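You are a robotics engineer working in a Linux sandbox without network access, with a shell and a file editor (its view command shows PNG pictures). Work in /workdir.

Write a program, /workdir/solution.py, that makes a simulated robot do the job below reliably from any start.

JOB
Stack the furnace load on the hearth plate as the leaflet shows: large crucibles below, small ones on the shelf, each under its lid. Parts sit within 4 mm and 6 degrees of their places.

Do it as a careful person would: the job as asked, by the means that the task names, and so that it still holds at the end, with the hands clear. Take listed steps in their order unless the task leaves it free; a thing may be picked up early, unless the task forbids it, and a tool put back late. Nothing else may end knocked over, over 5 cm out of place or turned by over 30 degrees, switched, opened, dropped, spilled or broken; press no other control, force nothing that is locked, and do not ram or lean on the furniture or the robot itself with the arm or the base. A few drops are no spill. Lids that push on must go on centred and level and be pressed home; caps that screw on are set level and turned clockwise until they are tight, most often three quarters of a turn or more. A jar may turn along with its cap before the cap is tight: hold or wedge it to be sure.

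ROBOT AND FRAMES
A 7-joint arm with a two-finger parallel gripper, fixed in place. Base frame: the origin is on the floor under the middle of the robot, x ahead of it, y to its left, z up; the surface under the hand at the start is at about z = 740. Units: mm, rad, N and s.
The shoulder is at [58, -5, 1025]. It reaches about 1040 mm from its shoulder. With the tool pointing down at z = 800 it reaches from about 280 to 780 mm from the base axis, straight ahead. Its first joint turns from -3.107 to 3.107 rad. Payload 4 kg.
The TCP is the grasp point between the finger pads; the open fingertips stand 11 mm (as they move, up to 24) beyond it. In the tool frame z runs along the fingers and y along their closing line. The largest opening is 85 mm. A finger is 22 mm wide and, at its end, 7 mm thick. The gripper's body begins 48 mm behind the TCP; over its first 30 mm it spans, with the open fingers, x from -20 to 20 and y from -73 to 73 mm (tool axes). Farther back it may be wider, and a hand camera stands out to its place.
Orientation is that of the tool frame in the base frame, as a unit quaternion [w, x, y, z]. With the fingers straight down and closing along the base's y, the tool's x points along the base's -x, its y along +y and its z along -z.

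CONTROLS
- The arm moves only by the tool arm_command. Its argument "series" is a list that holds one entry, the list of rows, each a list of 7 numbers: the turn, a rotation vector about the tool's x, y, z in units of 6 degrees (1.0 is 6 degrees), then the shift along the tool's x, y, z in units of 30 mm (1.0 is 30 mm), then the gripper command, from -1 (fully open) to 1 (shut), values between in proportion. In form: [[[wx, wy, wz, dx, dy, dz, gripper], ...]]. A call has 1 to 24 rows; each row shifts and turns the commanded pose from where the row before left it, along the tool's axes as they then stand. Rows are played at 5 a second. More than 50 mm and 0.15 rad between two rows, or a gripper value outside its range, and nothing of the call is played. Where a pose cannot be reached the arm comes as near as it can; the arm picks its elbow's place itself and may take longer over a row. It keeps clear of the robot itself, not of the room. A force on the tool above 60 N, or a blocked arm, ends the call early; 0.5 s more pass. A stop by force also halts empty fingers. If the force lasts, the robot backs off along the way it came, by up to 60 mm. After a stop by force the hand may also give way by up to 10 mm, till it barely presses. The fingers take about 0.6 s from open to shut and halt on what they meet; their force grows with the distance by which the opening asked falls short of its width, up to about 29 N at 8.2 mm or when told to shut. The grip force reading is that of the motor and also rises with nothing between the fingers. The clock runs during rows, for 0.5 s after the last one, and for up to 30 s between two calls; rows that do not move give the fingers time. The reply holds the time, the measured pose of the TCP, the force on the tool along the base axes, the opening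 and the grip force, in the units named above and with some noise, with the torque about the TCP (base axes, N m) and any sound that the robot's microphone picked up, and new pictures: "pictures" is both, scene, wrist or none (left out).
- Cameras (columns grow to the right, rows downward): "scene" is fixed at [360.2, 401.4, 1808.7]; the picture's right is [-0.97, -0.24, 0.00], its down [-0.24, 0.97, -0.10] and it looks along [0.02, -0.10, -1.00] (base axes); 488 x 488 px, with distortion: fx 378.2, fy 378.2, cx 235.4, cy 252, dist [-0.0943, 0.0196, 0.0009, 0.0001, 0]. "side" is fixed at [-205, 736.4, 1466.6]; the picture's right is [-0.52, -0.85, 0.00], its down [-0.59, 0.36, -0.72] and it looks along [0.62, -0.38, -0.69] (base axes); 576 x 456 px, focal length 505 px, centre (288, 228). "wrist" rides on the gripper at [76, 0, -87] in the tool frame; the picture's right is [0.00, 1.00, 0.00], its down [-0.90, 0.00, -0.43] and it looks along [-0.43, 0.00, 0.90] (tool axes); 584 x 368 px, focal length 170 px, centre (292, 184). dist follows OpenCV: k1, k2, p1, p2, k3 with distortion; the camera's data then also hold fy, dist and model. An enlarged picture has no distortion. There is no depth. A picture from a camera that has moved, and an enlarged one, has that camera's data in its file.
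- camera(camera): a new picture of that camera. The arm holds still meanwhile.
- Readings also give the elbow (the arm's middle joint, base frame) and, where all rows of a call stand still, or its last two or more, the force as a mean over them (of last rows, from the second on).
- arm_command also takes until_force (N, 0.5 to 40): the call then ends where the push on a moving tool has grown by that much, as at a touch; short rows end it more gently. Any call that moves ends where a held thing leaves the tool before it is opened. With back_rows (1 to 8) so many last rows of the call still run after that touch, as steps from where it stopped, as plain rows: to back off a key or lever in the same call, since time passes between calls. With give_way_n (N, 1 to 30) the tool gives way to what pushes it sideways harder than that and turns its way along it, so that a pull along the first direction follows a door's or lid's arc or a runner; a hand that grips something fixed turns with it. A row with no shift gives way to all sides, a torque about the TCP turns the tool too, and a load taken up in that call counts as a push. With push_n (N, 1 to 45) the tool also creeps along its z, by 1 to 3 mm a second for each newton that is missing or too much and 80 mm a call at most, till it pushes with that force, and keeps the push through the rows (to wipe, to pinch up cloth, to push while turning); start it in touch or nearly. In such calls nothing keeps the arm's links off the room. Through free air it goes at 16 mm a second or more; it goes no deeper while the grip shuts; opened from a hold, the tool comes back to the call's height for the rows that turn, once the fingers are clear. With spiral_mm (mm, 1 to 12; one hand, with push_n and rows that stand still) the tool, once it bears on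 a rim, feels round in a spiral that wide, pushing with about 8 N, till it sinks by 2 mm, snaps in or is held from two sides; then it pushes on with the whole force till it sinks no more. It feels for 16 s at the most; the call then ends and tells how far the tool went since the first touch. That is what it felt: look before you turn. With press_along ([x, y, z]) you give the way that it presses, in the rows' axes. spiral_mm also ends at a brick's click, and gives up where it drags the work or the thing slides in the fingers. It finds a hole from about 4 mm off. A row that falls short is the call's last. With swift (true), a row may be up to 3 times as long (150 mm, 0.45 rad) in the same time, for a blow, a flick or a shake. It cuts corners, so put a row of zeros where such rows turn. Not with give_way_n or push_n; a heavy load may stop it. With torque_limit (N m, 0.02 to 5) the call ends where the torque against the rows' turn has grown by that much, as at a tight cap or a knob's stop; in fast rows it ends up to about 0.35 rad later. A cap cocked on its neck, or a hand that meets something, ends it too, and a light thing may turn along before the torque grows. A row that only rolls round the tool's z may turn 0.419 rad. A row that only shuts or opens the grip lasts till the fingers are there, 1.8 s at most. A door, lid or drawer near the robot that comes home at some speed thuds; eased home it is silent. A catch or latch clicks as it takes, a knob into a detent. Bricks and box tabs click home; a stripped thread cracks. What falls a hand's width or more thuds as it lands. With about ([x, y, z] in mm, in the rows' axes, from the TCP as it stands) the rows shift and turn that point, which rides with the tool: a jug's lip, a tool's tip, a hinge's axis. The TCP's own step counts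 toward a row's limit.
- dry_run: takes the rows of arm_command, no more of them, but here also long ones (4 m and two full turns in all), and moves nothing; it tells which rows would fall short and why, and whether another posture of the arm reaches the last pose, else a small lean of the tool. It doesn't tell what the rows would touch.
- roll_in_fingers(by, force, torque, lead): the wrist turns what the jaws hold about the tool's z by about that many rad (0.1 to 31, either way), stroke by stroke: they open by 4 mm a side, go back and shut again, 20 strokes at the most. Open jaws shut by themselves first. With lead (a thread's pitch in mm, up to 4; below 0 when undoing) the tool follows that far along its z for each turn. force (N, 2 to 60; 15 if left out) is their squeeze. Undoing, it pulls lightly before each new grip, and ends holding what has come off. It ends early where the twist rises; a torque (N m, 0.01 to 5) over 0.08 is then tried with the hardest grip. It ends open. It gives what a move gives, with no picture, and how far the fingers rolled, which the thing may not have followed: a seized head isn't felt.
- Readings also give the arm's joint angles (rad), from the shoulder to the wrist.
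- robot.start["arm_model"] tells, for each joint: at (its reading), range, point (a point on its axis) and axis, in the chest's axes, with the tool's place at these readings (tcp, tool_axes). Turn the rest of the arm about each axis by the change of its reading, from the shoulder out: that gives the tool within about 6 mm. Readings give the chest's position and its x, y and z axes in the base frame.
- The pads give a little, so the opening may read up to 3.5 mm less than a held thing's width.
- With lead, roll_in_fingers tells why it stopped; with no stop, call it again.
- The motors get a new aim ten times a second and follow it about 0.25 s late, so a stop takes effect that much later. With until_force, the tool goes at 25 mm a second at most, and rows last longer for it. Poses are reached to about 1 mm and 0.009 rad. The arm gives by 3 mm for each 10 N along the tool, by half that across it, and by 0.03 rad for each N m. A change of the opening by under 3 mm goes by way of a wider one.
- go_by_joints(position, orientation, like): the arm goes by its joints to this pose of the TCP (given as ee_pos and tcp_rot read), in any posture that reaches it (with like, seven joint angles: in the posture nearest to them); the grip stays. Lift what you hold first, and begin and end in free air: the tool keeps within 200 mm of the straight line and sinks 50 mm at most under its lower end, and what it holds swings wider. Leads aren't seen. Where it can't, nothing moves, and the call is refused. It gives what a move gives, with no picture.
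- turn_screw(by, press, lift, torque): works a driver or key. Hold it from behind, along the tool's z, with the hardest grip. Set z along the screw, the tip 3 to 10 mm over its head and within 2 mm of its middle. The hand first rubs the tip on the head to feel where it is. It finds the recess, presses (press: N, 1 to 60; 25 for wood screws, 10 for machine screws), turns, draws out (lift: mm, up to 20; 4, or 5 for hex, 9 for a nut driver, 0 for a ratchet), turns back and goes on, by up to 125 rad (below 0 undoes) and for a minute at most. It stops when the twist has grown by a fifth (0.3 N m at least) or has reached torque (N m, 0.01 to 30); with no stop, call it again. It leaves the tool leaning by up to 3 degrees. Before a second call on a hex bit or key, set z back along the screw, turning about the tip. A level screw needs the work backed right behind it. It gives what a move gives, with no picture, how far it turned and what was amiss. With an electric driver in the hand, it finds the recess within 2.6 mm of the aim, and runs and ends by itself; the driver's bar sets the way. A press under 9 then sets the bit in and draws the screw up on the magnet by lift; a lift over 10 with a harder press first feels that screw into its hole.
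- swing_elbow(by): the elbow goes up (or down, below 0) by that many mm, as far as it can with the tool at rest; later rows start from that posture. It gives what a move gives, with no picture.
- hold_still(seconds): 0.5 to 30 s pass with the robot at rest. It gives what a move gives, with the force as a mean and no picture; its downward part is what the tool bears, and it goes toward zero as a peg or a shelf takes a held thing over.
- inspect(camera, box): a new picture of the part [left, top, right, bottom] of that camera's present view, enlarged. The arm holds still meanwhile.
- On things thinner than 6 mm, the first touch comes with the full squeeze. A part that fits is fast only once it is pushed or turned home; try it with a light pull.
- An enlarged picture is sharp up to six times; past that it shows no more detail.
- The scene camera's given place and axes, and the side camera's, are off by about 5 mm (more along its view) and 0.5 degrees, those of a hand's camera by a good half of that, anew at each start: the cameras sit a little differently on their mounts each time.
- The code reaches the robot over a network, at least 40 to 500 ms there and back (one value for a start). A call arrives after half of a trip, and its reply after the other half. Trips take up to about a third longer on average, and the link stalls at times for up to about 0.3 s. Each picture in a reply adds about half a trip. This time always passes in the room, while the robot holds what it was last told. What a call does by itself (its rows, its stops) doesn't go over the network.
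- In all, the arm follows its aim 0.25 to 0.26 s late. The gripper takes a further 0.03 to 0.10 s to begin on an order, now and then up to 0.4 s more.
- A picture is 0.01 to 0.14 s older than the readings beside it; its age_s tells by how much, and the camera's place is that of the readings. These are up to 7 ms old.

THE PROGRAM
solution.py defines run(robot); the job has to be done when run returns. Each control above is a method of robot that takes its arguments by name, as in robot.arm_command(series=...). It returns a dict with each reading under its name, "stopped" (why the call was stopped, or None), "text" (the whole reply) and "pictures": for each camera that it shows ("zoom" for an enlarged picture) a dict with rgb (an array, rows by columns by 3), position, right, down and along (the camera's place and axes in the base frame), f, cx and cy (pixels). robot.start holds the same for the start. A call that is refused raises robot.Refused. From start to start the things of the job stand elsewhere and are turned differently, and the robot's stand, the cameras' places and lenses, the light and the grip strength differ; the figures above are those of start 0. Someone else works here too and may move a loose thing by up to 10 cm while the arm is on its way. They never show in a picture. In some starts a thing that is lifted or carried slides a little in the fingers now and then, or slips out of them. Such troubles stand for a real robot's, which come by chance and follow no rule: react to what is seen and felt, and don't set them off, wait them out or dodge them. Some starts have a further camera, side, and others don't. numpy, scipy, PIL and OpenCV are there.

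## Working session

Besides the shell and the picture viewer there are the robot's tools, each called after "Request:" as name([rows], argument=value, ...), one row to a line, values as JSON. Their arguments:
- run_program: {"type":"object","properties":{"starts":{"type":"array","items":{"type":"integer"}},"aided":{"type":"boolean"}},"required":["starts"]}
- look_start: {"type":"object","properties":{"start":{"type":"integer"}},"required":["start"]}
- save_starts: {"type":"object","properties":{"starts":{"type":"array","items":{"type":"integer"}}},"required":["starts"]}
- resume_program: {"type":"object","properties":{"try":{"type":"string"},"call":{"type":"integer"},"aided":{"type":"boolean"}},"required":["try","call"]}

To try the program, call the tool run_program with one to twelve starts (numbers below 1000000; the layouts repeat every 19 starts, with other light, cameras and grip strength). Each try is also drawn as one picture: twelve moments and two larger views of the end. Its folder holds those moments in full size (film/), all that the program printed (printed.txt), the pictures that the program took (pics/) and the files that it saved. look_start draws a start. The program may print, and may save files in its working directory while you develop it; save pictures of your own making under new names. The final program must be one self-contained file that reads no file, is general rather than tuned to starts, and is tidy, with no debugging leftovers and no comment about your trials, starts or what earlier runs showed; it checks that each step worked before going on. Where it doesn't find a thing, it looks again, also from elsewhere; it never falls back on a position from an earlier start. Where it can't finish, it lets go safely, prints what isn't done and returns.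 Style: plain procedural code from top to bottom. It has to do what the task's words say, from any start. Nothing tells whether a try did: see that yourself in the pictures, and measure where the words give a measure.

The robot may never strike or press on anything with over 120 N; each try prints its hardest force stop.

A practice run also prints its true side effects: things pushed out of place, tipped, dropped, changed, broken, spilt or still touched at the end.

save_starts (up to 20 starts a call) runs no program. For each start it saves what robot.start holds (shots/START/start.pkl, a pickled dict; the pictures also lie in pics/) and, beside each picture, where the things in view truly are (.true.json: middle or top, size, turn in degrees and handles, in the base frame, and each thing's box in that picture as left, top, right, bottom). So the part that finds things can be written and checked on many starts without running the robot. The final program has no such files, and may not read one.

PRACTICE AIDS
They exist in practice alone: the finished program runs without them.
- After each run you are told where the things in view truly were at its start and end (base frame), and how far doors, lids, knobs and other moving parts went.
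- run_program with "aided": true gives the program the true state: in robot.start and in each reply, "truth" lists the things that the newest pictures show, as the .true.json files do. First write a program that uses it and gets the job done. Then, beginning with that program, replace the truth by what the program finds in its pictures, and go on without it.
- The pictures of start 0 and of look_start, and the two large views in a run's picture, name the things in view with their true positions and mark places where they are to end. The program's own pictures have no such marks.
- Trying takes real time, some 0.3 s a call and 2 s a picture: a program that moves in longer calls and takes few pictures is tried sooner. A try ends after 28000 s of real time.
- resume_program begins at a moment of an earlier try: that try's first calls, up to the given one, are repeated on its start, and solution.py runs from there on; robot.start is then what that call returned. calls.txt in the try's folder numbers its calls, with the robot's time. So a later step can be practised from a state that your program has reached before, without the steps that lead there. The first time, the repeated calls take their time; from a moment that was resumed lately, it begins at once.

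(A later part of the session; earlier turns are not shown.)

View /tmp/a.png

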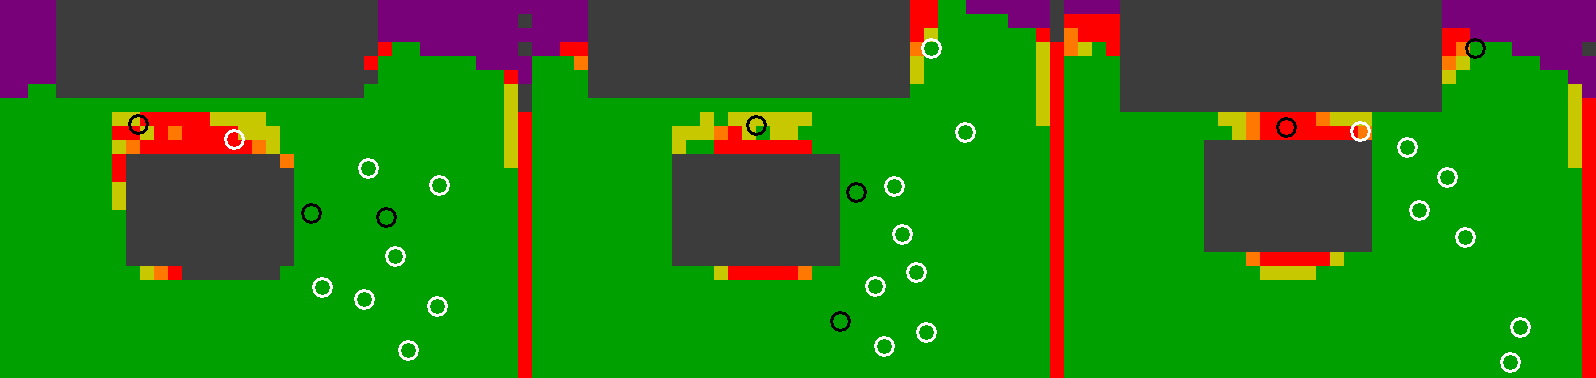

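```bash
cd /workdir/dev; ls; cat build.sh; cat p1_base.py p0_dev.py p2_parts.py p3_geo.py p4_move.py
```

```text
P0.pkl
build.sh
collect.py
common.py
f1.py
g1.py
g2.py
h1.py
lib0.py
m1.py
m2.py
m3.py
m4.py
m5.py
meas.py
ov.py
p0_dev.py
p1_base.py
p2_parts.py
p3_geo.py
p4_move.py
p5_bench.py
p6_see.py
p7_find.py
p7_old.py
p8_plan.py
p9_hand.py
p9_survey.py
p9_work.py
s1.py
t1.py
t2.py
t3.py
t4.py
t5.py
t6.py
#!/bin/bash
cd /workdir/dev
cat p1_base.py p0_dev.py p2_parts.py p3_geo.py p4_move.py p5_bench.py p6_see.py p7_find.py p8_plan.py ${1:-p9_work.py} > ../solution.py
python3 -m py_compile ../solution.py && wc -l ../solution.py
"""Stacks the furnace load on the hearth plate in the order of the leaflet.

Lengths are in mm and angles in rad, in the base frame unless a name says otherwise.
"""
from types import SimpleNamespace

import cv2
import numpy as np
from scipy.optimize import least_squares
from scipy.spatial.transform import Rotation

UP = np.array([0.0, 0.0, 1.0])

# The robot.
SHOULDER = np.array([58.0, -5.0, 1025.0])
UPPER_ARM, FOREARM, WRIST_TO_TCP = 420.8, 314.4, 309.5
FULL_OPENING = 85.0
CAMERA_PLACE = np.array([76.2, 0.0, -86.75])
CAMERA_AXES = np.array([[0.0, -0.9027, -0.4303], [1.0, 0.0, 0.0], [0.0, -0.4303, 0.9027]])

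HAND_BOXES = [((-58, -19, -118), (-30, 19, -81)), ((30, -16, -116), (99, 16, -74)), ((0, -48, -165), (76, 48, -136))]
HAND_RINGS = [(radius, z) for radius, levels in ((39, range(-84, -140, -10)), (50, range(-140, -280, -20)),
                                                 (68, range(-280, -370, -20))) for z in levels]
APPROACH_GAP, RELEASE_GAP = 14.0, 9.0
CELL = 3.0
import time as _time  # DEV
_T0 = _time.time()  # DEV
_JOB = [None]  # DEV
def log(*items, level=1):  # DEV
    np.set_printoptions(precision=2, suppress=True, linewidth=200)  # DEV
    t = getattr(_JOB[0], "reply", {}).get("t", 0) if _JOB[0] else 0  # DEV
    text = " ".join(f"{i:.2f}" if isinstance(i, (float, np.floating)) else str(i) for i in items)  # DEV
    with open(globals().get("_LOG", "log.txt"), "a") as f:  # DEV
        f.write(f"{'  ' * (level - 1)}[{t:.0f}s c{getattr(_JOB[0], 'calls', 0)} p{getattr(_JOB[0], 'pics', 0)}] {text}\n")  # DEV
def snap(job, view, parts):  # DEV
    import pickle  # DEV
    im = view.rgb.astype(np.uint8)[..., ::-1].copy()  # DEV
    for p in parts:  # DEV
        for a, b in project(view, on_part(p, outline(view, p, job.parts)[0])) * 16 - 8:  # DEV
            cv2.circle(im, (int(a), int(b)), 12, (255, 0, 255), -1, cv2.LINE_AA, 4)  # DEV
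    cv2.imwrite(f"ov_{job.pics:03d}.jpg", im)  # DEV
def keep(job):  # DEV
    import pickle  # DEV
    with open("states.pkl", "ab") as f:  # DEV
        pickle.dump({k: v for k, v in vars(job).items() if k in ("pics", "parts", "hearth", "mount", "opening", "load", "load_foot", "load_axes", "table", "tcp", "axes")}, f)  # DEV

# Round parts are made of pieces, each a convex outline of (radius, height) corners from the foot up.
# bore: the edge of a crucible's mouth. width: what the fingers span. grip: the height of the
# fingertips. pinch: the height at which the part's axis meets the fingers' middle line.
KNOB = [(6.2, 9.5), (6.8, 18.9), (5.8, 20.0)]
SHAPES = {
    "large crucible": SimpleNamespace(
        pieces=[[(16.2, 0.0), (17.6, 1.9), (19.0, 39.6), (18.6, 40.0)]], bore=(16.1, 39.6), tan=False,
        radius=19.0, height=40.0, width=37.6, grip=17.0, pinch=34.0, count=4),
    "large lid": SimpleNamespace(
        pieces=[[(20.05, 6.0), (20.05, 8.15), (19.2, 9.0), (7.0, 9.5)], KNOB], bore=None, tan=False,
        radius=20.0, height=20.0, width=13.4, grip=11.3, pinch=24.0, count=4),
    "prop": SimpleNamespace(
        pieces=[[(9.8, 0.0), (11.1, 1.3), (11.0, 73.4), (10.4, 74.0)], [(5.0, 74.0), (5.0, 81.5), (2.8, 84.0)]],
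        bore=None, tan=True, radius=11.0, height=84.0, width=22.0, grip=46.0, pinch=62.0, count=3),
    "small crucible": SimpleNamespace(
        pieces=[[(11.2, 0.0), (12.4, 1.3), (13.85, 35.2), (13.1, 36.0)]], bore=(11.0, 35.3), tan=False,
        radius=13.85, height=36.0, width=27.0, grip=15.0, pinch=31.0, count=4),
    "small lid": SimpleNamespace(
        pieces=[[(14.8, 6.0), (14.8, 8.2), (14.0, 9.0), (7.0, 9.5)], KNOB], bore=None, tan=False,
        radius=14.8, height=20.0, width=13.4, grip=11.3, pinch=24.0, count=4),
    "hearth plate": SimpleNamespace(
        half=(100.0, 64.0), top=20.0, well=19.1, hole=12.1, bore=None, tan=False,
        radius=119.0, height=20.0, count=1),
    "shelf": SimpleNamespace(
        half=(95.0, 57.0), top=12.0, well=13.9, hole=6.3, bore=None, tan=True,
        radius=111.0, height=28.0, width=12.0, grip=14.0, pinch=22.0, count=1),
}
PLATES = ("hearth plate", "shelf")
WELLS = [(-32.0, 32.0), (32.0, 32.0), (-32.0, -32.0), (32.0, -32.0)]
POSTS = [(-80.0, 42.0), (80.0, 0.0), (-80.0, -42.0)]
HANDLE_HALF = (20.0, 6.0)
LEAFLET_SLOPE, LEAFLET_HEIGHT = np.radians(58.0), 260.0

# The leaflet's steps: the part, what it goes on, the places there, the height of the seated part's
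# foot above that of its support, and how deep it sinks in.
STEPS = [
    ("large crucible", "hearth plate", WELLS, 12.0, 8.0),
    ("large lid", "large crucible", [(0.0, 0.0)], 34.0, 6.0),
    ("prop", "hearth plate", POSTS, 12.0, 8.0),
    ("shelf", "hearth plate", [(0.0, 0.0)], 86.0, 10.0),
    ("small crucible", "shelf", WELLS, 5.0, 7.0),
    ("small lid", "small crucible", [(0.0, 0.0)], 30.0, 6.0),
]


class Trouble(Exception):
    """Something that keeps the job from going on."""



# ---------------------------------------------------------------- geometry

def turn(rotvec):
    return Rotation.from_rotvec(rotvec).as_matrix()


def turn_between(a, b):
    """The rotation vector, in the axes of a, that leads from orientation a to b."""
    return Rotation.from_matrix(a.T @ b).as_rotvec()


def wrap(angle):
    return (angle + np.pi) % (2 * np.pi) - np.pi


def level(heading):
    return np.array([np.cos(heading), np.sin(heading), 0.0])


def heading_of(vector):
    return np.arctan2(vector[1], vector[0])


def flat(vector):
    return np.hypot(vector[..., 0], vector[..., 1])


def at_height(point, z):
    return np.array([point[0], point[1], z])


def hand_axes(heading, lean):
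    """Fingers down, the camera's side towards heading, the fingertips leaned that way too."""
    down = np.column_stack([level(heading), level(heading - np.pi / 2), -UP])
    return down @ turn([0.0, lean, 0.0])


def hand_heading(axes):
    return heading_of(axes[:, 1]) + np.pi / 2


def fingertip(opening):
    """How far the fingertips stand beyond the TCP; they swing on links as they close."""
    return np.sqrt(56.7 ** 2 - (opening / 2 - 5.5) ** 2) - 32.0


def hand_boxes(opening):
    """The fingers and the palm as boxes (low corner, high corner) in the tool frame."""
    tip, y = fingertip(opening), opening / 2
    finger = [((-11, y, tip - 20), (11, y + 8, tip)),
              ((-12, y, tip - 38), (12, y + 14, tip - 20)),
              ((-19, y, tip - 62), (19, y + 32, tip - 38))]
    other = [((a[0], -b[1], a[2]), (b[0], -a[1], b[2])) for a, b in finger]
    return np.array(finger + other + [((-20, -55 - y * 0.45, -90), (20, 55 + y * 0.45, -40))], float)


# ---------------------------------------------------------------- pictures

def project(view, points):
    x, y, z = np.moveaxis((points - view.place) @ view.axes, -1, 0)
    z = np.maximum(z, 1.0)
    x, y = x / z, y / z
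    if view.dist is not None:
        k1, k2, p1, p2, k3 = view.dist
        r2 = x * x + y * y
        gain = 1 + r2 * (k1 + r2 * (k2 + r2 * k3))
        x, y = (x * gain + 2 * p1 * x * y + p2 * (r2 + 2 * x * x),
                y * gain + 2 * p2 * x * y + p1 * (r2 + 2 * y * y))
    return np.stack([view.f * x + view.cx, view.f * y + view.cy], -1)


def sample(image, pixels):
    grid = (pixels - 0.5).astype(np.float32)
    return cv2.remap(image, grid[..., 0], grid[..., 1], cv2.INTER_LINEAR, borderMode=cv2.BORDER_REPLICATE)


def remount(view, mount):
    """Corrects a wrist view for the camera's shift (mm) and turn (mrad) on its mount."""
    view.place = view.given_place + view.given_axes @ mount[:3]
    view.axes = view.given_axes @ turn(mount[3:] / 1000)


def make_view(job, picture, on_wrist):
    """A picture with its camera's data, its blue-to-red ratio and its brightness."""
    place = np.array(picture["position"], float)
    axes = Rotation.from_matrix(np.column_stack([picture[k] for k in ("right", "down", "along")])).as_matrix()
    rgb = cv2.GaussianBlur(np.asarray(picture["rgb"], np.float32), (0, 0), 0.7)
    view = SimpleNamespace(rgb=rgb, blue=np.log((rgb[..., 2] + 12) / (rgb[..., 0] + 12)), light=rgb.mean(2),
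                           given_place=place, given_axes=axes, place=place, axes=axes, f=picture["f"],
                           cx=picture["cx"], cy=picture["cy"], dist=picture.get("dist"), on_wrist=on_wrist)
    if on_wrist:
        view.tool_axes = axes @ CAMERA_AXES.T
        view.tcp = place - view.tool_axes @ CAMERA_PLACE
        view.opening = job.opening
        remount(view, job.mount)
    return view


def in_sight(view, points, border=2):
    """Which points lie inside the picture and not behind the fingers or the palm."""
    pixels = project(view, points)
    height, width = view.light.shape
    seen = ((pixels > border) & (pixels < (width - border, height - border))).all(-1)
    if view.on_wrist:
        eye = (view.place - view.tcp) @ view.tool_axes
        rays = (points[seen] - view.place) @ view.tool_axes + 1e-9
        free = np.ones(len(rays), bool)
        for low, high in hand_boxes(view.opening):
            a, b = (low - 0.6 - eye) / rays, (high + 0.6 - eye) / rays
            enter, leave = np.minimum(a, b).max(1), np.maximum(a, b).min(1)
            free &= (enter > leave) | (enter > 1) | (leave < 0)
        seen[seen] = free
    return seen


def close_up(job, points, margin=6.0):
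    """An enlarged wrist picture that just takes in these points."""
    wide = job.wrist_view
    eye = SimpleNamespace(given_place=job.tcp + job.axes @ CAMERA_PLACE, given_axes=job.axes @ CAMERA_AXES,
                          f=wide.f, cx=wide.cx, cy=wide.cy, dist=None)
    remount(eye, job.mount)
    pixels = project(eye, np.concatenate([points + d for d in margin * np.vstack([np.eye(3), -np.eye(3)])]))
    size = np.array(wide.light.shape[::-1], float)
    low, high = np.clip(pixels.min(0), 0, size), np.clip(pixels.max(0), 0, size)
    half = size / 2 * np.clip(((high - low) / size).max(), 1 / 6, 1)
    middle = np.clip((low + high) / 2, half, size - half)
    reply = job.robot.inspect(camera="wrist", box=[float(v) for v in (*(middle - half), *(middle + half))])
    job.calls, job.pics = getattr(job, "calls", 0) + 1, getattr(job, "pics", 0) + 1  # DEV
    keep(job)  # DEV
    return make_view(job, reply["pictures"]["zoom"], True)


# ---------------------------------------------------------------- moving

def take_readings(job, reply):
    w, x, y, z = reply["tcp_rot"]
    job.tcp = np.array(reply["ee_pos"], float)
    job.axes = Rotation.from_quat([x, y, z, w]).as_matrix()
    job.opening = float(reply["width"])
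    job.reply = reply
    job.calls = getattr(job, "calls", -1) + 1  # DEV
    _t = reply.get("text", "")  # DEV
    if (reply.get("stopped") and "as much as was asked" not in _t) or "out of reach" in _t or "sound" in _t or "heard" in _t:  # DEV
        log("REPLY", [x for x in _t.split("\n") if x.split(":")[0] not in ("t", "ee_pos", "tcp_rot", "contact_force", "ft_torque", "grasp_force", "elbow", "chest position", "chest axes")])  # DEV
    if job.load:
        job.load.foot, job.load.axes = job.tcp + job.axes @ job.load_foot, job.axes @ job.load_axes


def side_angle(point, axes):
    """How far the camera's side of the hand is turned from pointing away from the shoulder."""
    return wrap(hand_heading(axes) - heading_of(point - SHOULDER))


def pose_between(start, goal, share, start_side=None):
    """A pose on the straight way. The hand turns about the vertical, never through its last joint's stop."""
    (p0, a0), (p1, a1) = start, goal
    side0 = side_angle(p0, a0) if start_side is None else start_side
    sweep = side_angle(p1, a1) - side0 + wrap(heading_of(p1 - SHOULDER) - heading_of(p0 - SHOULDER))
    rest = turn_between(turn(sweep * UP) @ a0, a1)
    return p0 + share * (p1 - p0), turn(share * sweep * UP) @ a0 @ turn(share * rest)


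def move(job, point, axes=None, step=40.0, settle=False, **options):
    """Moves the TCP straight to a pose, easing in and out. Tells whether it went without a stop."""
    start, goal = (job.tcp, job.axes), (point, job.axes if axes is None else axes)
    roll = job.reply["joint angles"][6]
    side = roll + wrap(side_angle(*start) - roll)
    swing = 4 * np.linalg.norm(turn_between(job.axes, pose_between(start, goal, 0.25, side)[1]))
    rows = max(np.linalg.norm(point - job.tcp) / step, swing / 0.13)
    speeds = np.ones(int(np.ceil(rows)) or 1)
    if rows > 2:
        speeds = np.r_[0.4, 0.75, speeds[2:], 0.7, 0.3]
    poses = [start] + [pose_between(start, goal, s, side) for s in np.cumsum(speeds) / speeds.sum()]
    series = [[*(turn_between(a0, a1) / np.radians(6)), *((p1 - p0) @ a0 / 30), job.grip]
              for (p0, a0), (p1, a1) in zip(poses, poses[1:])]
    series += [[0.0] * 6 + [job.grip]] * settle
    for first in range(0, len(series), 24):
        chunk = [[float(v) for v in row] for row in series[first:first + 24]]
        take_readings(job, job.robot.arm_command(series=[chunk], **options))
        if job.reply["stopped"]:
            return False
    return True


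def set_fingers(job, opening):
    """Opens or closes the fingers to about this width; 0 is the full squeeze."""
    job.grip = float(np.clip(1 - 2 * opening / FULL_OPENING, -1, 1))
    take_readings(job, job.robot.arm_command(series=[[[0.0] * 6 + [job.grip]] * 2]))
```

```bash
cd /workdir/dev; cat p5_bench.py p6_see.py p7_find.py
```

```text
# ---------------------------------------------------------------- the bench

def grid(origin, right, xs, ys):
    """A level grid of points: columns run along right, rows at right angles to it."""
    x, y = np.meshgrid(xs, ys)
    return origin + x[..., None] * right + y[..., None] * np.cross(UP, right)


def bare_bench(views, points):
    """Which of these points show the bench's blue top in at least one view."""
    bare = np.zeros(points.shape[:2], bool)
    for view in views:
        seen = in_sight(view, points)
        blue = sample(view.blue, project(view, points))
        if seen.any():
            bare |= seen & (blue > np.percentile(view.blue, 96) - 0.15)
    return cv2.morphologyEx(bare.astype(np.uint8), cv2.MORPH_OPEN, np.ones((3, 3), np.uint8))


def find_bench(job, views):
    """Finds the bench's front edge, its axes, and the walls at its right end and its back."""
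    steps = np.arange(-1300.0, 1300.0, 4.0)
    points = grid(job.table * UP, level(0.0), steps, steps)
    bare = bare_bench(views, points)
    count, labels, stats, _ = cv2.connectedComponentsWithStats(cv2.dilate(bare, np.ones((15, 15), np.uint8)))
    if count < 2:
        raise Trouble("the bench was not found")
    bare &= (labels == 1 + stats[1:, cv2.CC_STAT_AREA].argmax()).astype(np.uint8)
    rim = points[(bare > 0) & (cv2.erode(bare, np.ones((3, 3), np.uint8)) == 0)]

    def straightness(heading):
        depth = rim @ level(heading)
        near = np.percentile(depth, 0.5)
        return np.exp(-((depth - near) / 8) ** 2).sum() * (near > 100)

    job.ahead = level(max(np.radians(np.arange(-180, 180, 0.25)), key=straightness))
    job.right = np.cross(job.ahead, UP)
    job.front, job.back = np.percentile(rim @ job.ahead, [0.5, 99.7])
    job.wall = np.percentile(rim @ job.right, 99.7)


def find_leaflets(job, views):
    """The leaflets on their stands, each as (left, right, foot) along the bench's axes."""
    across, depth = np.arange(job.wall - 1400, job.wall, 3.0), np.arange(job.front + 280, job.back - 20, 3.0)
    covered = 1 - bare_bench(views, grid(job.table * UP, job.right, across, depth))
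    covered = cv2.morphologyEx(covered, cv2.MORPH_OPEN, np.ones((41, 85), np.uint8), borderValue=0)
    count, labels, stats, _ = cv2.connectedComponentsWithStats(covered)
    job.leaflets = []
    for label in range(1, count):
        columns = np.flatnonzero((labels == label).any(0))
        foot = np.median((labels[:, columns] == label).argmax(0)[-100:])
        job.leaflets.append((across[columns[0]], across[columns[-1]], depth[int(foot)]))


def fixture_distance(job, points):
    """How far points are from the walls and the leaflets."""
    u, v, z = points @ job.right, points @ job.ahead, points[..., 2] - job.table
    distance = np.minimum(job.wall - u, job.back - v)
    for left, right, foot in job.leaflets:
        off_face = np.maximum(z * np.cos(LEAFLET_SLOPE) - (v - foot) * np.sin(LEAFLET_SLOPE), z - LEAFLET_HEIGHT)
        beside = np.maximum(left - u, u - right)
        distance = np.minimum(distance, np.hypot(np.maximum(off_face, 0), np.maximum(beside, 0))
                              + np.minimum(np.maximum(off_face, beside), 0))
    return distance


def learn_bench_colour(job, views):
    points = grid(job.table * UP, job.right, np.arange(job.wall - 900, job.wall, 4.0), job.front + np.arange(0, 400, 4.0))
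    bare = bare_bench(views, points) > 0
    colours = [(sample(view.blue, project(view, points))[mask], sample(view.light, project(view, points))[mask])
               for view in views for mask in [bare & in_sight(view, points)]]
    job.bench_blue, job.bench_light = (float(np.median(np.concatenate(c))) for c in zip(*colours))


# ---------------------------------------------------------------- outlines

def make_part(kind, foot, heading=0.0):
    """A part's pose is the middle of its underside and its axes; seat tells where it is stacked."""
    return SimpleNamespace(kind=kind, shape=SHAPES[kind], foot=np.array(foot, float), axes=turn(heading * UP),
                           seat=None, identity=object())


def on_part(part, points):
    return part.foot + np.asarray(points, float) @ part.axes.T


def ring(x, y, z, radius, angles):
    out = np.column_stack([np.cos(angles), np.sin(angles), 0 * angles])
    return np.array([x, y, z]) + radius * out, np.cross(UP, out)


def stroke(a, b, count):
    a, b = np.array(a, float), np.array(b, float)
    return a + np.linspace(0.08, 0.92, count)[:, None] * (b - a), np.tile((b - a) / np.linalg.norm(b - a), (count, 1))


def round_outline(shape, eye):
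    """The edges at which a round part stands against what lies behind it, seen from eye (part's frame)."""
    angles = np.radians(np.arange(0, 360, 6.0))
    facing = heading_of(eye)
    curves = []
    for piece in shape.pieces:
        corners = np.array([(0, piece[0][1]), *piece, (0, piece[-1][1])])
        along = np.diff(corners, axis=0)
        limits = [(r * dz - dr * (z - eye[2])) * np.ones(1) for (r, z), (dr, dz) in zip(corners, along)]
        lit = [dz * flat(eye) * np.cos(angles) > limit for (dr, dz), limit in zip(along, limits)]
        for i, (r, z) in enumerate(piece):
            if i or (z > 0 and piece is shape.pieces[0]):
                curves.append(ring(0, 0, z, r, facing + angles[lit[i] != lit[i + 1]]))
            rise = along[i + 1][1]
            if rise > 5 and abs(limits[i + 1][0]) < rise * flat(eye):
                for side in np.array([-1, 1]) * np.arccos(limits[i + 1][0] / (rise * flat(eye))):
                    out = level(facing + side)
                    curves.append(stroke(r * out + z * UP, piece[i + 1][0] * out + piece[i + 1][1] * UP, int(rise / 3)))
    if shape.bore:
        r, z = shape.bore
        curves.append(ring(0, 0, z, r, facing + angles[flat(eye) * np.cos(angles) > 0.6 * r]))
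    return curves


def plate_outline(shape):
    """The upper edges of a plate's sides, wells and holes."""
    (a, b), z = shape.half, shape.top - 0.8
    curves = [ring(x, y, z, shape.well, np.radians(np.arange(0, 360, 10.0))) for x, y in WELLS]
    curves += [ring(x, y, z, shape.hole, np.radians(np.arange(0, 360, 12.0))) for x, y in POSTS]
    curves += [stroke((-a, y, z), (a, y, z), 36) for y in (-b, b)]
    return curves + [stroke((x, -b, z), (x, b, z), 24) for x in (-a, a)]


def box_distance(points, half, z0, z1):
    out = np.stack([abs(points[..., 0]) - half[0], abs(points[..., 1]) - half[1],
                    abs(points[..., 2] - (z0 + z1) / 2) - (z1 - z0) / 2], -1)
    return np.linalg.norm(np.maximum(out, 0), axis=-1) + np.minimum(out.max(-1), 0)


def part_distance(part, points):
    """How far points lie outside a part; below 0 inside."""
    local, shape = (points - part.foot) @ part.axes, part.shape
    if part.kind in PLATES:
        return np.minimum(box_distance(local, shape.half, 0, shape.top),
                          box_distance(local, HANDLE_HALF, 0, shape.height))
    local = np.stack([flat(local), 0 * local[..., 0], local[..., 2]], -1)
    return np.min([box_distance(local, (max(r for r, _ in piece), 1e3), piece[0][1], piece[-1][1])
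                   for piece in shape.pieces], 0)


def hulls(part):
    """The corners of the convex pieces that make up a part."""
    shape = part.shape
    if part.kind in PLATES:
        return [on_part(part, [(a * x, b * y, z) for x in (-1, 1) for y in (-1, 1) for z in (0, top)])
                for (a, b), top in ((shape.half, shape.top), (HANDLE_HALF, shape.height))]
    angles = np.radians(np.arange(0, 360, 20.0))
    return [on_part(part, np.concatenate([ring(0, 0, z, r, angles)[0] for r, z in piece])) for piece in shape.pieces]


def silhouette(view, parts, grow=0):
    """The pixels that these parts cover, widened or narrowed by some pixels."""
    mask = np.zeros(view.light.shape, np.uint8)
    for corners in (corners for part in parts for corners in hulls(part)):
        if ((corners - view.place) @ view.axes[:, 2]).min() > 10:
            cv2.fillConvexPoly(mask, cv2.convexHull(np.round(project(view, corners) - 0.5).astype(np.int32)), 1)
    disc = cv2.getStructuringElement(cv2.MORPH_ELLIPSE, (2 * abs(grow) + 1,) * 2)
    return cv2.dilate(mask, disc) if grow > 0 else cv2.erode(mask, disc)


def outline(view, part, others=()):
    """The part's outline points that this view shows, and their directions, in the part's frame."""
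    eye = (view.place - part.foot) @ part.axes
    curves = plate_outline(part.shape) if part.kind in PLATES else round_outline(part.shape, eye)
    local, tangents = (np.concatenate(c) for c in zip(*curves))
    if part.seat and part.kind.endswith("lid"):  # its lower edge merges with the crucible under it
        local[:, 2] = np.maximum(local[:, 2], part.shape.pieces[0][1][1])
    points = on_part(part, local)
    seen = in_sight(view, points, 4)
    rays = view.place - points
    rays /= np.linalg.norm(rays, axis=1)[:, None]
    trail = points[:, None] + rays[:, None] * np.arange(2.0, 130.0, 2.5)[:, None]
    if not part.shape.bore:
        seen &= part_distance(part, trail).min(1) > -1.0
    for other in others:
        if other.identity is not part.identity and flat(other.foot - part.foot) < other.shape.radius + part.shape.radius + 100:
            seen &= part_distance(other, trail).min(1) > (0.0 if other.kind in PLATES else 1.5)
    return local[seen], tangents[seen]


# ---------------------------------------------------------------- fitting outlines to pictures

def edge_normals(view, points, tangents):
    """Where points fall in the picture, the direction across their edge, and the pixels per mm there."""
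    pixels = project(view, points)
    along = project(view, points + 0.1 * tangents) - pixels
    normals = along[..., ::-1] * (1, -1) / (np.linalg.norm(along, axis=-1, keepdims=True) + 1e-9)
    return pixels, normals, view.f / ((points - view.place) @ view.axes[:, 2])


def match_edges(view, points, tangents, reach):
    """Finds the strongest edge across each point within reach (mm)."""
    pixels, normals, scale = edge_normals(view, points, tangents)
    span = max(2.0, np.ceil(reach * np.median(scale)))
    steps = np.arange(-span - 1, span + 1.1, 0.5)
    line = pixels[:, None] + steps[:, None] * normals[:, None]
    colours = np.mean([sample(view.rgb, line + k * (normals[:, ::-1] * (1, -1))[:, None]) for k in (-1.5, 0, 1.5)], 0)
    slope = np.linalg.norm(colours[:, 2:] - colours[:, :-2], axis=2)
    best = 1 + (slope * np.exp(-0.5 * (steps[1:-1] / span) ** 2))[:, 1:-1].argmax(1)
    before, peak, after = (slope[np.arange(len(best)), best + k] for k in (-1, 0, 1))
    shift = steps[best + 1] + np.clip(0.25 * (before - after) / np.minimum(before - 2 * peak + after, -1e-6), -0.5, 0.5)
    sharp = peak > 1.5 + 0.025 * colours.mean((1, 2))
    return SimpleNamespace(pixels=pixels + shift[:, None] * normals, normals=normals, scale=scale, sharp=sharp)


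def edge_gaps(view, points, match):
    return (((project(view, points) - match.pixels) * match.normals).sum(1) / match.scale)[match.sharp]


def soften(gaps, scale):
    """Residuals in which stray edges count for little."""
    return np.sign(gaps) * np.sqrt(np.log1p((gaps / scale) ** 2)) * scale / 0.3


def shifted(part, change, frame):
    """The part shifted (mm) and turned about its middle (rad) along the axes of frame."""
    middle = on_part(part, [0, 0, part.shape.height / 2])
    rotation = turn(frame @ change[3:])
    return SimpleNamespace(**{**vars(part), "foot": middle + frame @ change[:3] + rotation @ (part.foot - middle),
                              "axes": rotation @ part.axes})


def search_pose(view, part, spans, frame=np.eye(3), others=()):
    """The pose on a coarse grid, up to spans away, at which the outline lies best on edges."""
    local, tangents = outline(view, part, others)
    if len(local) < 15:
        return part
    size = np.ptp(local, axis=0).max() / 2
    pitch = max(0.8, max(spans[:3]) / 9)
    counts = np.ceil(np.array(spans) * [1, 1, 1, size, size, size] / pitch).astype(int)
    axes = np.meshgrid(*[np.linspace(-s, s, 2 * n + 1) for s, n in zip(spans, counts)])
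    changes = np.stack(axes, -1).reshape(-1, 6)[:30000]
    middle = on_part(part, [0, 0, part.shape.height / 2])
    points = on_part(part, local[::2])
    _, normals, scale = edge_normals(view, points, tangents[::2] @ part.axes.T)
    turns = Rotation.from_rotvec(changes[:, 3:] @ frame.T).as_matrix()
    pixels = project(view, (points - middle) @ turns.transpose(0, 2, 1) + (middle + changes[:, :3] @ frame.T)[:, None])
    across = max(1.0, 0.6 * pitch * np.median(scale))
    tones = np.log(cv2.GaussianBlur(view.rgb, (0, 0), across / 2) + 20)
    steps = np.linalg.norm(sample(tones, pixels + across * normals) - sample(tones, pixels - across * normals), axis=2)
    scores = (steps / (steps + 0.25)).mean(1)
    return shifted(part, changes[scores.argmax()], frame)


def fit_pose(view, part, slack, frame=np.eye(3), others=(), reaches=(2.0, 1.2, 0.7)):
    """Fits a part's outline to a picture; slack tells how free each shift and turn is (0: not at all).

    Returns the fitted part and the share of its visible outline that lies on edges.
    """
    slack = np.array(slack, float)
    free = np.flatnonzero(slack)
    change = np.zeros(6)
    for reach in reaches:
        posed = shifted(part, change, frame)
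        local, tangents = outline(view, posed, others)
        if len(local) < 20:
            return part, 0.0
        match = match_edges(view, on_part(posed, local), tangents @ posed.axes.T, reach)

        def gaps(units):
            change[free] = units * slack[free]
            return edge_gaps(view, on_part(shifted(part, change, frame), local), match)

        best = least_squares(lambda units: np.r_[soften(gaps(units), reach / 4), units],
                             change[free] / slack[free], max_nfev=20).x
        close = abs(gaps(best)) < 0.25 + 0.6 / np.median(match.scale)
    return shifted(part, change, frame), close.sum() / len(local)


def calibrate(job, views):
    """Fits the wrist camera's mounting, the bench's height and the hearth plate's pose to many views at once."""
    hearth = job.hearth
    slack = np.array([2.5, 2.5, 2.5, 4, 4, 4, 10, 10, 3, 0.1])
    units = np.r_[job.mount / slack[:6], np.zeros(4)]

    def apply(units):
        values = units * slack
        for view in views:
            remount(view, values[:6])
        return shifted(hearth, np.r_[values[6:9], 0, 0, values[9]], np.eye(3))

    guesses = [search_pose(view, hearth, (9, 9, 0, 0, 0, 0.025), others=job.parts) for view in views]
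    guesses = [fit_pose(view, guess, (5, 5, 5, 0, 0, 0.05), others=job.parts)[0] for view, guess in zip(views, guesses)]
    for reach in (1.5, 1.5, 1.0, 0.7):
        found = []
        for view, guess in zip(views, guesses):
            local, tangents = outline(view, guess, job.parts)
            if len(local) > 40:
                found.append((view, local, match_edges(view, on_part(guess, local), tangents @ guess.axes.T, reach)))

        def gaps(units):
            posed = apply(units)
            return np.concatenate([edge_gaps(view, on_part(posed, local), match) for view, local, match in found])

        softness = 5.0 if guesses[0] is not guesses[-1] else reach / 4
        units = least_squares(lambda u: np.r_[soften(gaps(u), softness), u], units, max_nfev=30).x
        guesses = [apply(units)] * len(views)
    if np.median(abs(gaps(units))) > 0.4:
        return False
    job.mount = units[:6] * slack[:6]
    hearth.foot, hearth.axes = guesses[0].foot, guesses[0].axes
    job.table = hearth.foot[2]
    log("calibrated", job.mount, hearth.foot)  # DEV
    return True


# ---------------------------------------------------------------- finding the parts

def ramp(values, low, high):
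    return np.clip((values - low) / (high - low), 0, 1)


def top_view(job, view, middle, half, z):
    """The picture spread on a level plane in 1 mm cells, with its colours told against the bench's."""
    points = grid(at_height(middle, z), job.right, np.arange(-half[0], half[0], 1.0), np.arange(-half[1], half[1], 1.0))
    pixels = project(view, points)
    blue, light = sample(view.blue, pixels) - job.bench_blue, sample(view.light, pixels) / job.bench_light
    coarse = in_sight(view, points[::4, ::4]).astype(np.uint8)
    seen = cv2.resize(cv2.erode(coarse, np.ones((3, 3), np.uint8)), blue.shape[::-1], interpolation=cv2.INTER_NEAREST)
    tan = ramp(-blue, 0.48, 0.58) * ramp(blue, -1.15, -1.0) * ramp(light, 0.5, 0.7)
    pale = ramp(-blue, 0.13, 0.22) * ramp(blue, -0.62, -0.52)
    return SimpleNamespace(points=points, seen=seen.astype(np.float32), light=light, tan=tan, pale=pale,
                           white=pale * ramp(light, 0.7, 1.0), bench=ramp(blue, -0.22, -0.13))


def round_scores(job, view, top, kind):
    """For the cells where it is worth trying, how much the picture looks like that part standing there."""
    shape = SHAPES[kind]
    origin = top.points[0, 0]
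    to_cells = np.column_stack([job.right, job.ahead, UP])
    eye = (view.place - origin) @ to_cells
    (r0, z0), (r1, z1) = shape.pieces[0][1], max(shape.pieces[0])
    rows, columns = np.mgrid[0:top.seen.shape[0]:2, 0:top.seen.shape[1]:2]
    feet = np.column_stack([columns.ravel(), rows.ravel()]).astype(float)
    material = top.tan if shape.tan else top.white
    spokes = np.column_stack([np.cos(np.arange(24) * np.pi / 12), np.sin(np.arange(24) * np.pi / 12)])

    def read(image, feet, z, offsets):
        return sample(image, 0.5 + eye[:2] + (feet[:, None] + offsets - eye[:2]) * eye[2] / (eye[2] - np.reshape(z, (-1, 1))))

    hopeful = [read(material * top.seen, batch, z1, (r1 - 1.5) * spokes[::4]).mean(1) > 0.6
               for batch in np.array_split(feet, len(feet) // 30000 + 1)]
    feet = feet[np.concatenate(hopeful)][:30000]
    if not len(feet):
        return feet, np.zeros(0)
    s0, s1 = eye[2] / (eye[2] - z0), eye[2] / (eye[2] - z1)
    away = feet - eye[:2]
    upper = (away @ spokes.T * (s1 - s0) + r1 * s1 - r0 * s0 > 0)[..., None]
    edge = eye[:2] + np.where(upper, (away[:, None] + r1 * spokes) * s1, (away[:, None] + r0 * spokes) * s0)
    inner, outer = (edge + 0.5 + d * spokes for d in (-1.8, 2.2))
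    differs = np.maximum(1 - sample(material, outer), ramp(sample(top.light, inner) / sample(top.light, outer), 1.3, 1.7))
    seen = sample(top.seen, outer) * (outer > 0).all(-1) * (outer < top.seen.shape[::-1]).all(-1)
    scores = (sample(material, inner) * differs * seen).sum(1) / np.maximum(seen.sum(1), 19)
    scores *= ramp(sample(top.bench, edge + 5 * spokes).mean(1), 0.1, 0.25)
    rim = np.median(read(top.light, feet, z1, (r1 - 1.5) * spokes), axis=1)
    if shape.bore:
        mouth = read(top.light, feet, z1, 0.6 * shape.bore[0] * spokes)
        scores *= ramp(rim / np.percentile(mouth, 70, axis=1), 1.1, 1.25) * ramp(rim, 1.1, 1.4)
    elif shape.tan:
        shaft = read(material, feet, np.linspace(5, z1, 12), np.zeros((12, 2)))
        scores *= ramp(shaft.mean(1), 0.6, 0.9)
    else:
        face = np.concatenate([share * r1 * spokes[::2] for share in (0.1, 0.3, 0.5, 0.7)])
        scores *= ramp(np.percentile(read(top.light, feet, z1, face), 5, axis=1) / rim, 0.45, 0.6) * ramp(rim, 1.1, 1.4)
        scores *= ramp(read(material, feet, z1, face).mean(1), 0.7, 0.9)
    return origin + feet @ to_cells[:, :2].T, scores


def spot_round_parts(job, view, kinds):
    """The round parts that one view seems to show standing on the bench, as (score, part, view)."""
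    top = top_view(job, view, view.middle, (340, 260), job.table)
    spotted = []
    for kind in kinds:
        feet, scores = round_scores(job, view, top, kind)
        while len(scores) and scores.max() > 0.35:
            best = scores.argmax()
            near = flat(feet - feet[best]) < 2.9
            foot = np.average(feet[near], axis=0, weights=scores[near] ** 8)
            if fixture_distance(job, foot + 10 * UP) > 5:
                part, support = fit_pose(view, make_part(kind, foot), (2, 2, 0, 0, 0, 0), reaches=(3.0, 1.5))
                log("spot", kind, foot, scores[best], support, level=2)  # DEV
                if support > 0.7:
                    spotted.append((scores[best] * support, part, view))
            scores = np.where(flat(feet - foot) < 20, 0, scores)
    return spotted


def spot_plate(job, views, kind):
    """Finds a plate lying on the bench by its colour and size, and tells its ends apart by their holes."""
    shape = SHAPES[kind]
    middle = (job.wall - 560) * job.right + (job.front + 230) * job.ahead
    tops = [top_view(job, view, middle, (560, 260), job.table + shape.top) for view in views]
    fitting = sum(top.seen * (top.tan if shape.tan else top.pale * ramp(-top.light, -1.6, -1.3)) for top in tops)
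    likeness = (fitting / np.maximum(sum(top.seen for top in tops), 1))[::4, ::4].astype(np.float32)
    cells = grid(np.zeros(3), level(0.0), *[np.arange(-132.0, 133.0, 4.0)] * 2)
    best = (0.0, None, None)
    for angle in np.radians(np.arange(0, 180, 2.0)):
        beyond = (abs(cells @ turn(angle * UP))[..., :2] - shape.half).max(-1)
        inside, band = beyond < 0, (beyond > 2) & (beyond < 12)
        scores = cv2.filter2D(likeness, -1, inside / inside.sum() - band / band.sum(), borderType=cv2.BORDER_CONSTANT)
        if scores.max() > best[0]:
            best = (scores.max(), angle, tops[0].points[::4, ::4].reshape(-1, 3)[scores.argmax()])
    if best[0] < 0.45:
        return None
    fits = []
    for heading in heading_of(job.right) + best[1] + np.array([0, np.pi]):
        plate = make_part(kind, at_height(best[2], job.table), heading)
        view = max(views, key=lambda v: len(outline(v, plate)[0]))
        plate = search_pose(view, plate, (8, 8, 0, 0, 0, 0.04))
        fits.append(fit_pose(view, plate, (5, 5, 5, 0, 0, 0.05), reaches=(3, 2, 1.2)))
    plate, support = max(fits, key=lambda fit: fit[1])
    log("plate", kind, plate.foot, best[0], [f[1] for f in fits])  # DEV
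    plate.foot[2] = job.table
    return plate if support > 0.6 else None


def parts_of(job, kind):
    return [part for part in job.parts if part.kind == kind]


def lacking(job):
    return [kind for kind, shape in SHAPES.items() if len(parts_of(job, kind)) < shape.count]


def forget(job, part):
    job.parts = [other for other in job.parts if other is not part]


def has_gone(job, view, part):
    """Whether the view shows bare bench where the part should be."""
    covered = silhouette(view, [part], -3) > 0
    return covered.sum() > 150 and (view.blue[covered] > job.bench_blue - 0.12).mean() > 0.15


def update_parts(job, views):
    """Drops the loose parts that have left their places and adds those that are lacking and in view."""
    for part in job.parts:
        if part.seat is None and part is not job.hearth and any(has_gone(job, view, part) for view in views):
            log("gone", part.kind, part.foot)  # DEV
            forget(job, part)
    if "shelf" in lacking(job):
        job.parts += filter(None, [spot_plate(job, views, "shelf")])
    kinds = [kind for kind in lacking(job) if kind not in PLATES]
    spotted = [item for view in views for item in spot_round_parts(job, view, kinds)] if kinds else []
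    for score, part, view in sorted(spotted, key=lambda item: -item[0]):
        own = silhouette(view, [part]) > 0
        room = min(part_distance(other, part.foot + 7 * UP) for other in job.parts)
        if (part.kind in lacking(job) and room > part.shape.radius - 4 and silhouette(view, job.parts)[own].mean() < 0.5
                and not any(has_gone(job, other, part) for other in views)):
            log("found", part.kind, part.foot, score)  # DEV
            job.parts.append(part)
    update_clutter(job, views)


def update_clutter(job, views):
    """Maps what else lies on the bench: all that is neither bare bench nor a known part."""
    strange, bare = np.zeros((2, *job.clutter.shape), bool)
    for view in views:
        pixels, seen = project(view, job.cells), in_sight(view, job.cells)
        known = sample(silhouette(view, job.parts, 5), pixels) > 0
        blue = sample(view.blue, pixels) > job.bench_blue - 0.18
        strange |= seen & ~blue & ~known & ~job.was_bare
        bare |= seen & blue
    job.was_bare |= bare
    job.clutter = (job.clutter | strange) & ~bare
    solid = (job.clutter & (fixture_distance(job, job.cells) > 12)).astype(np.uint8)
    job.clutter_gaps = []
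    for breadth, height in ((3, 26.0), (33, 120.0)):
        things = cv2.morphologyEx(solid, cv2.MORPH_OPEN, np.ones((breadth, breadth), np.uint8), borderValue=0)
        job.clutter_gaps.append((height, CELL * cv2.distanceTransform(1 - things, cv2.DIST_L2, 5).clip(0, 99)))
```

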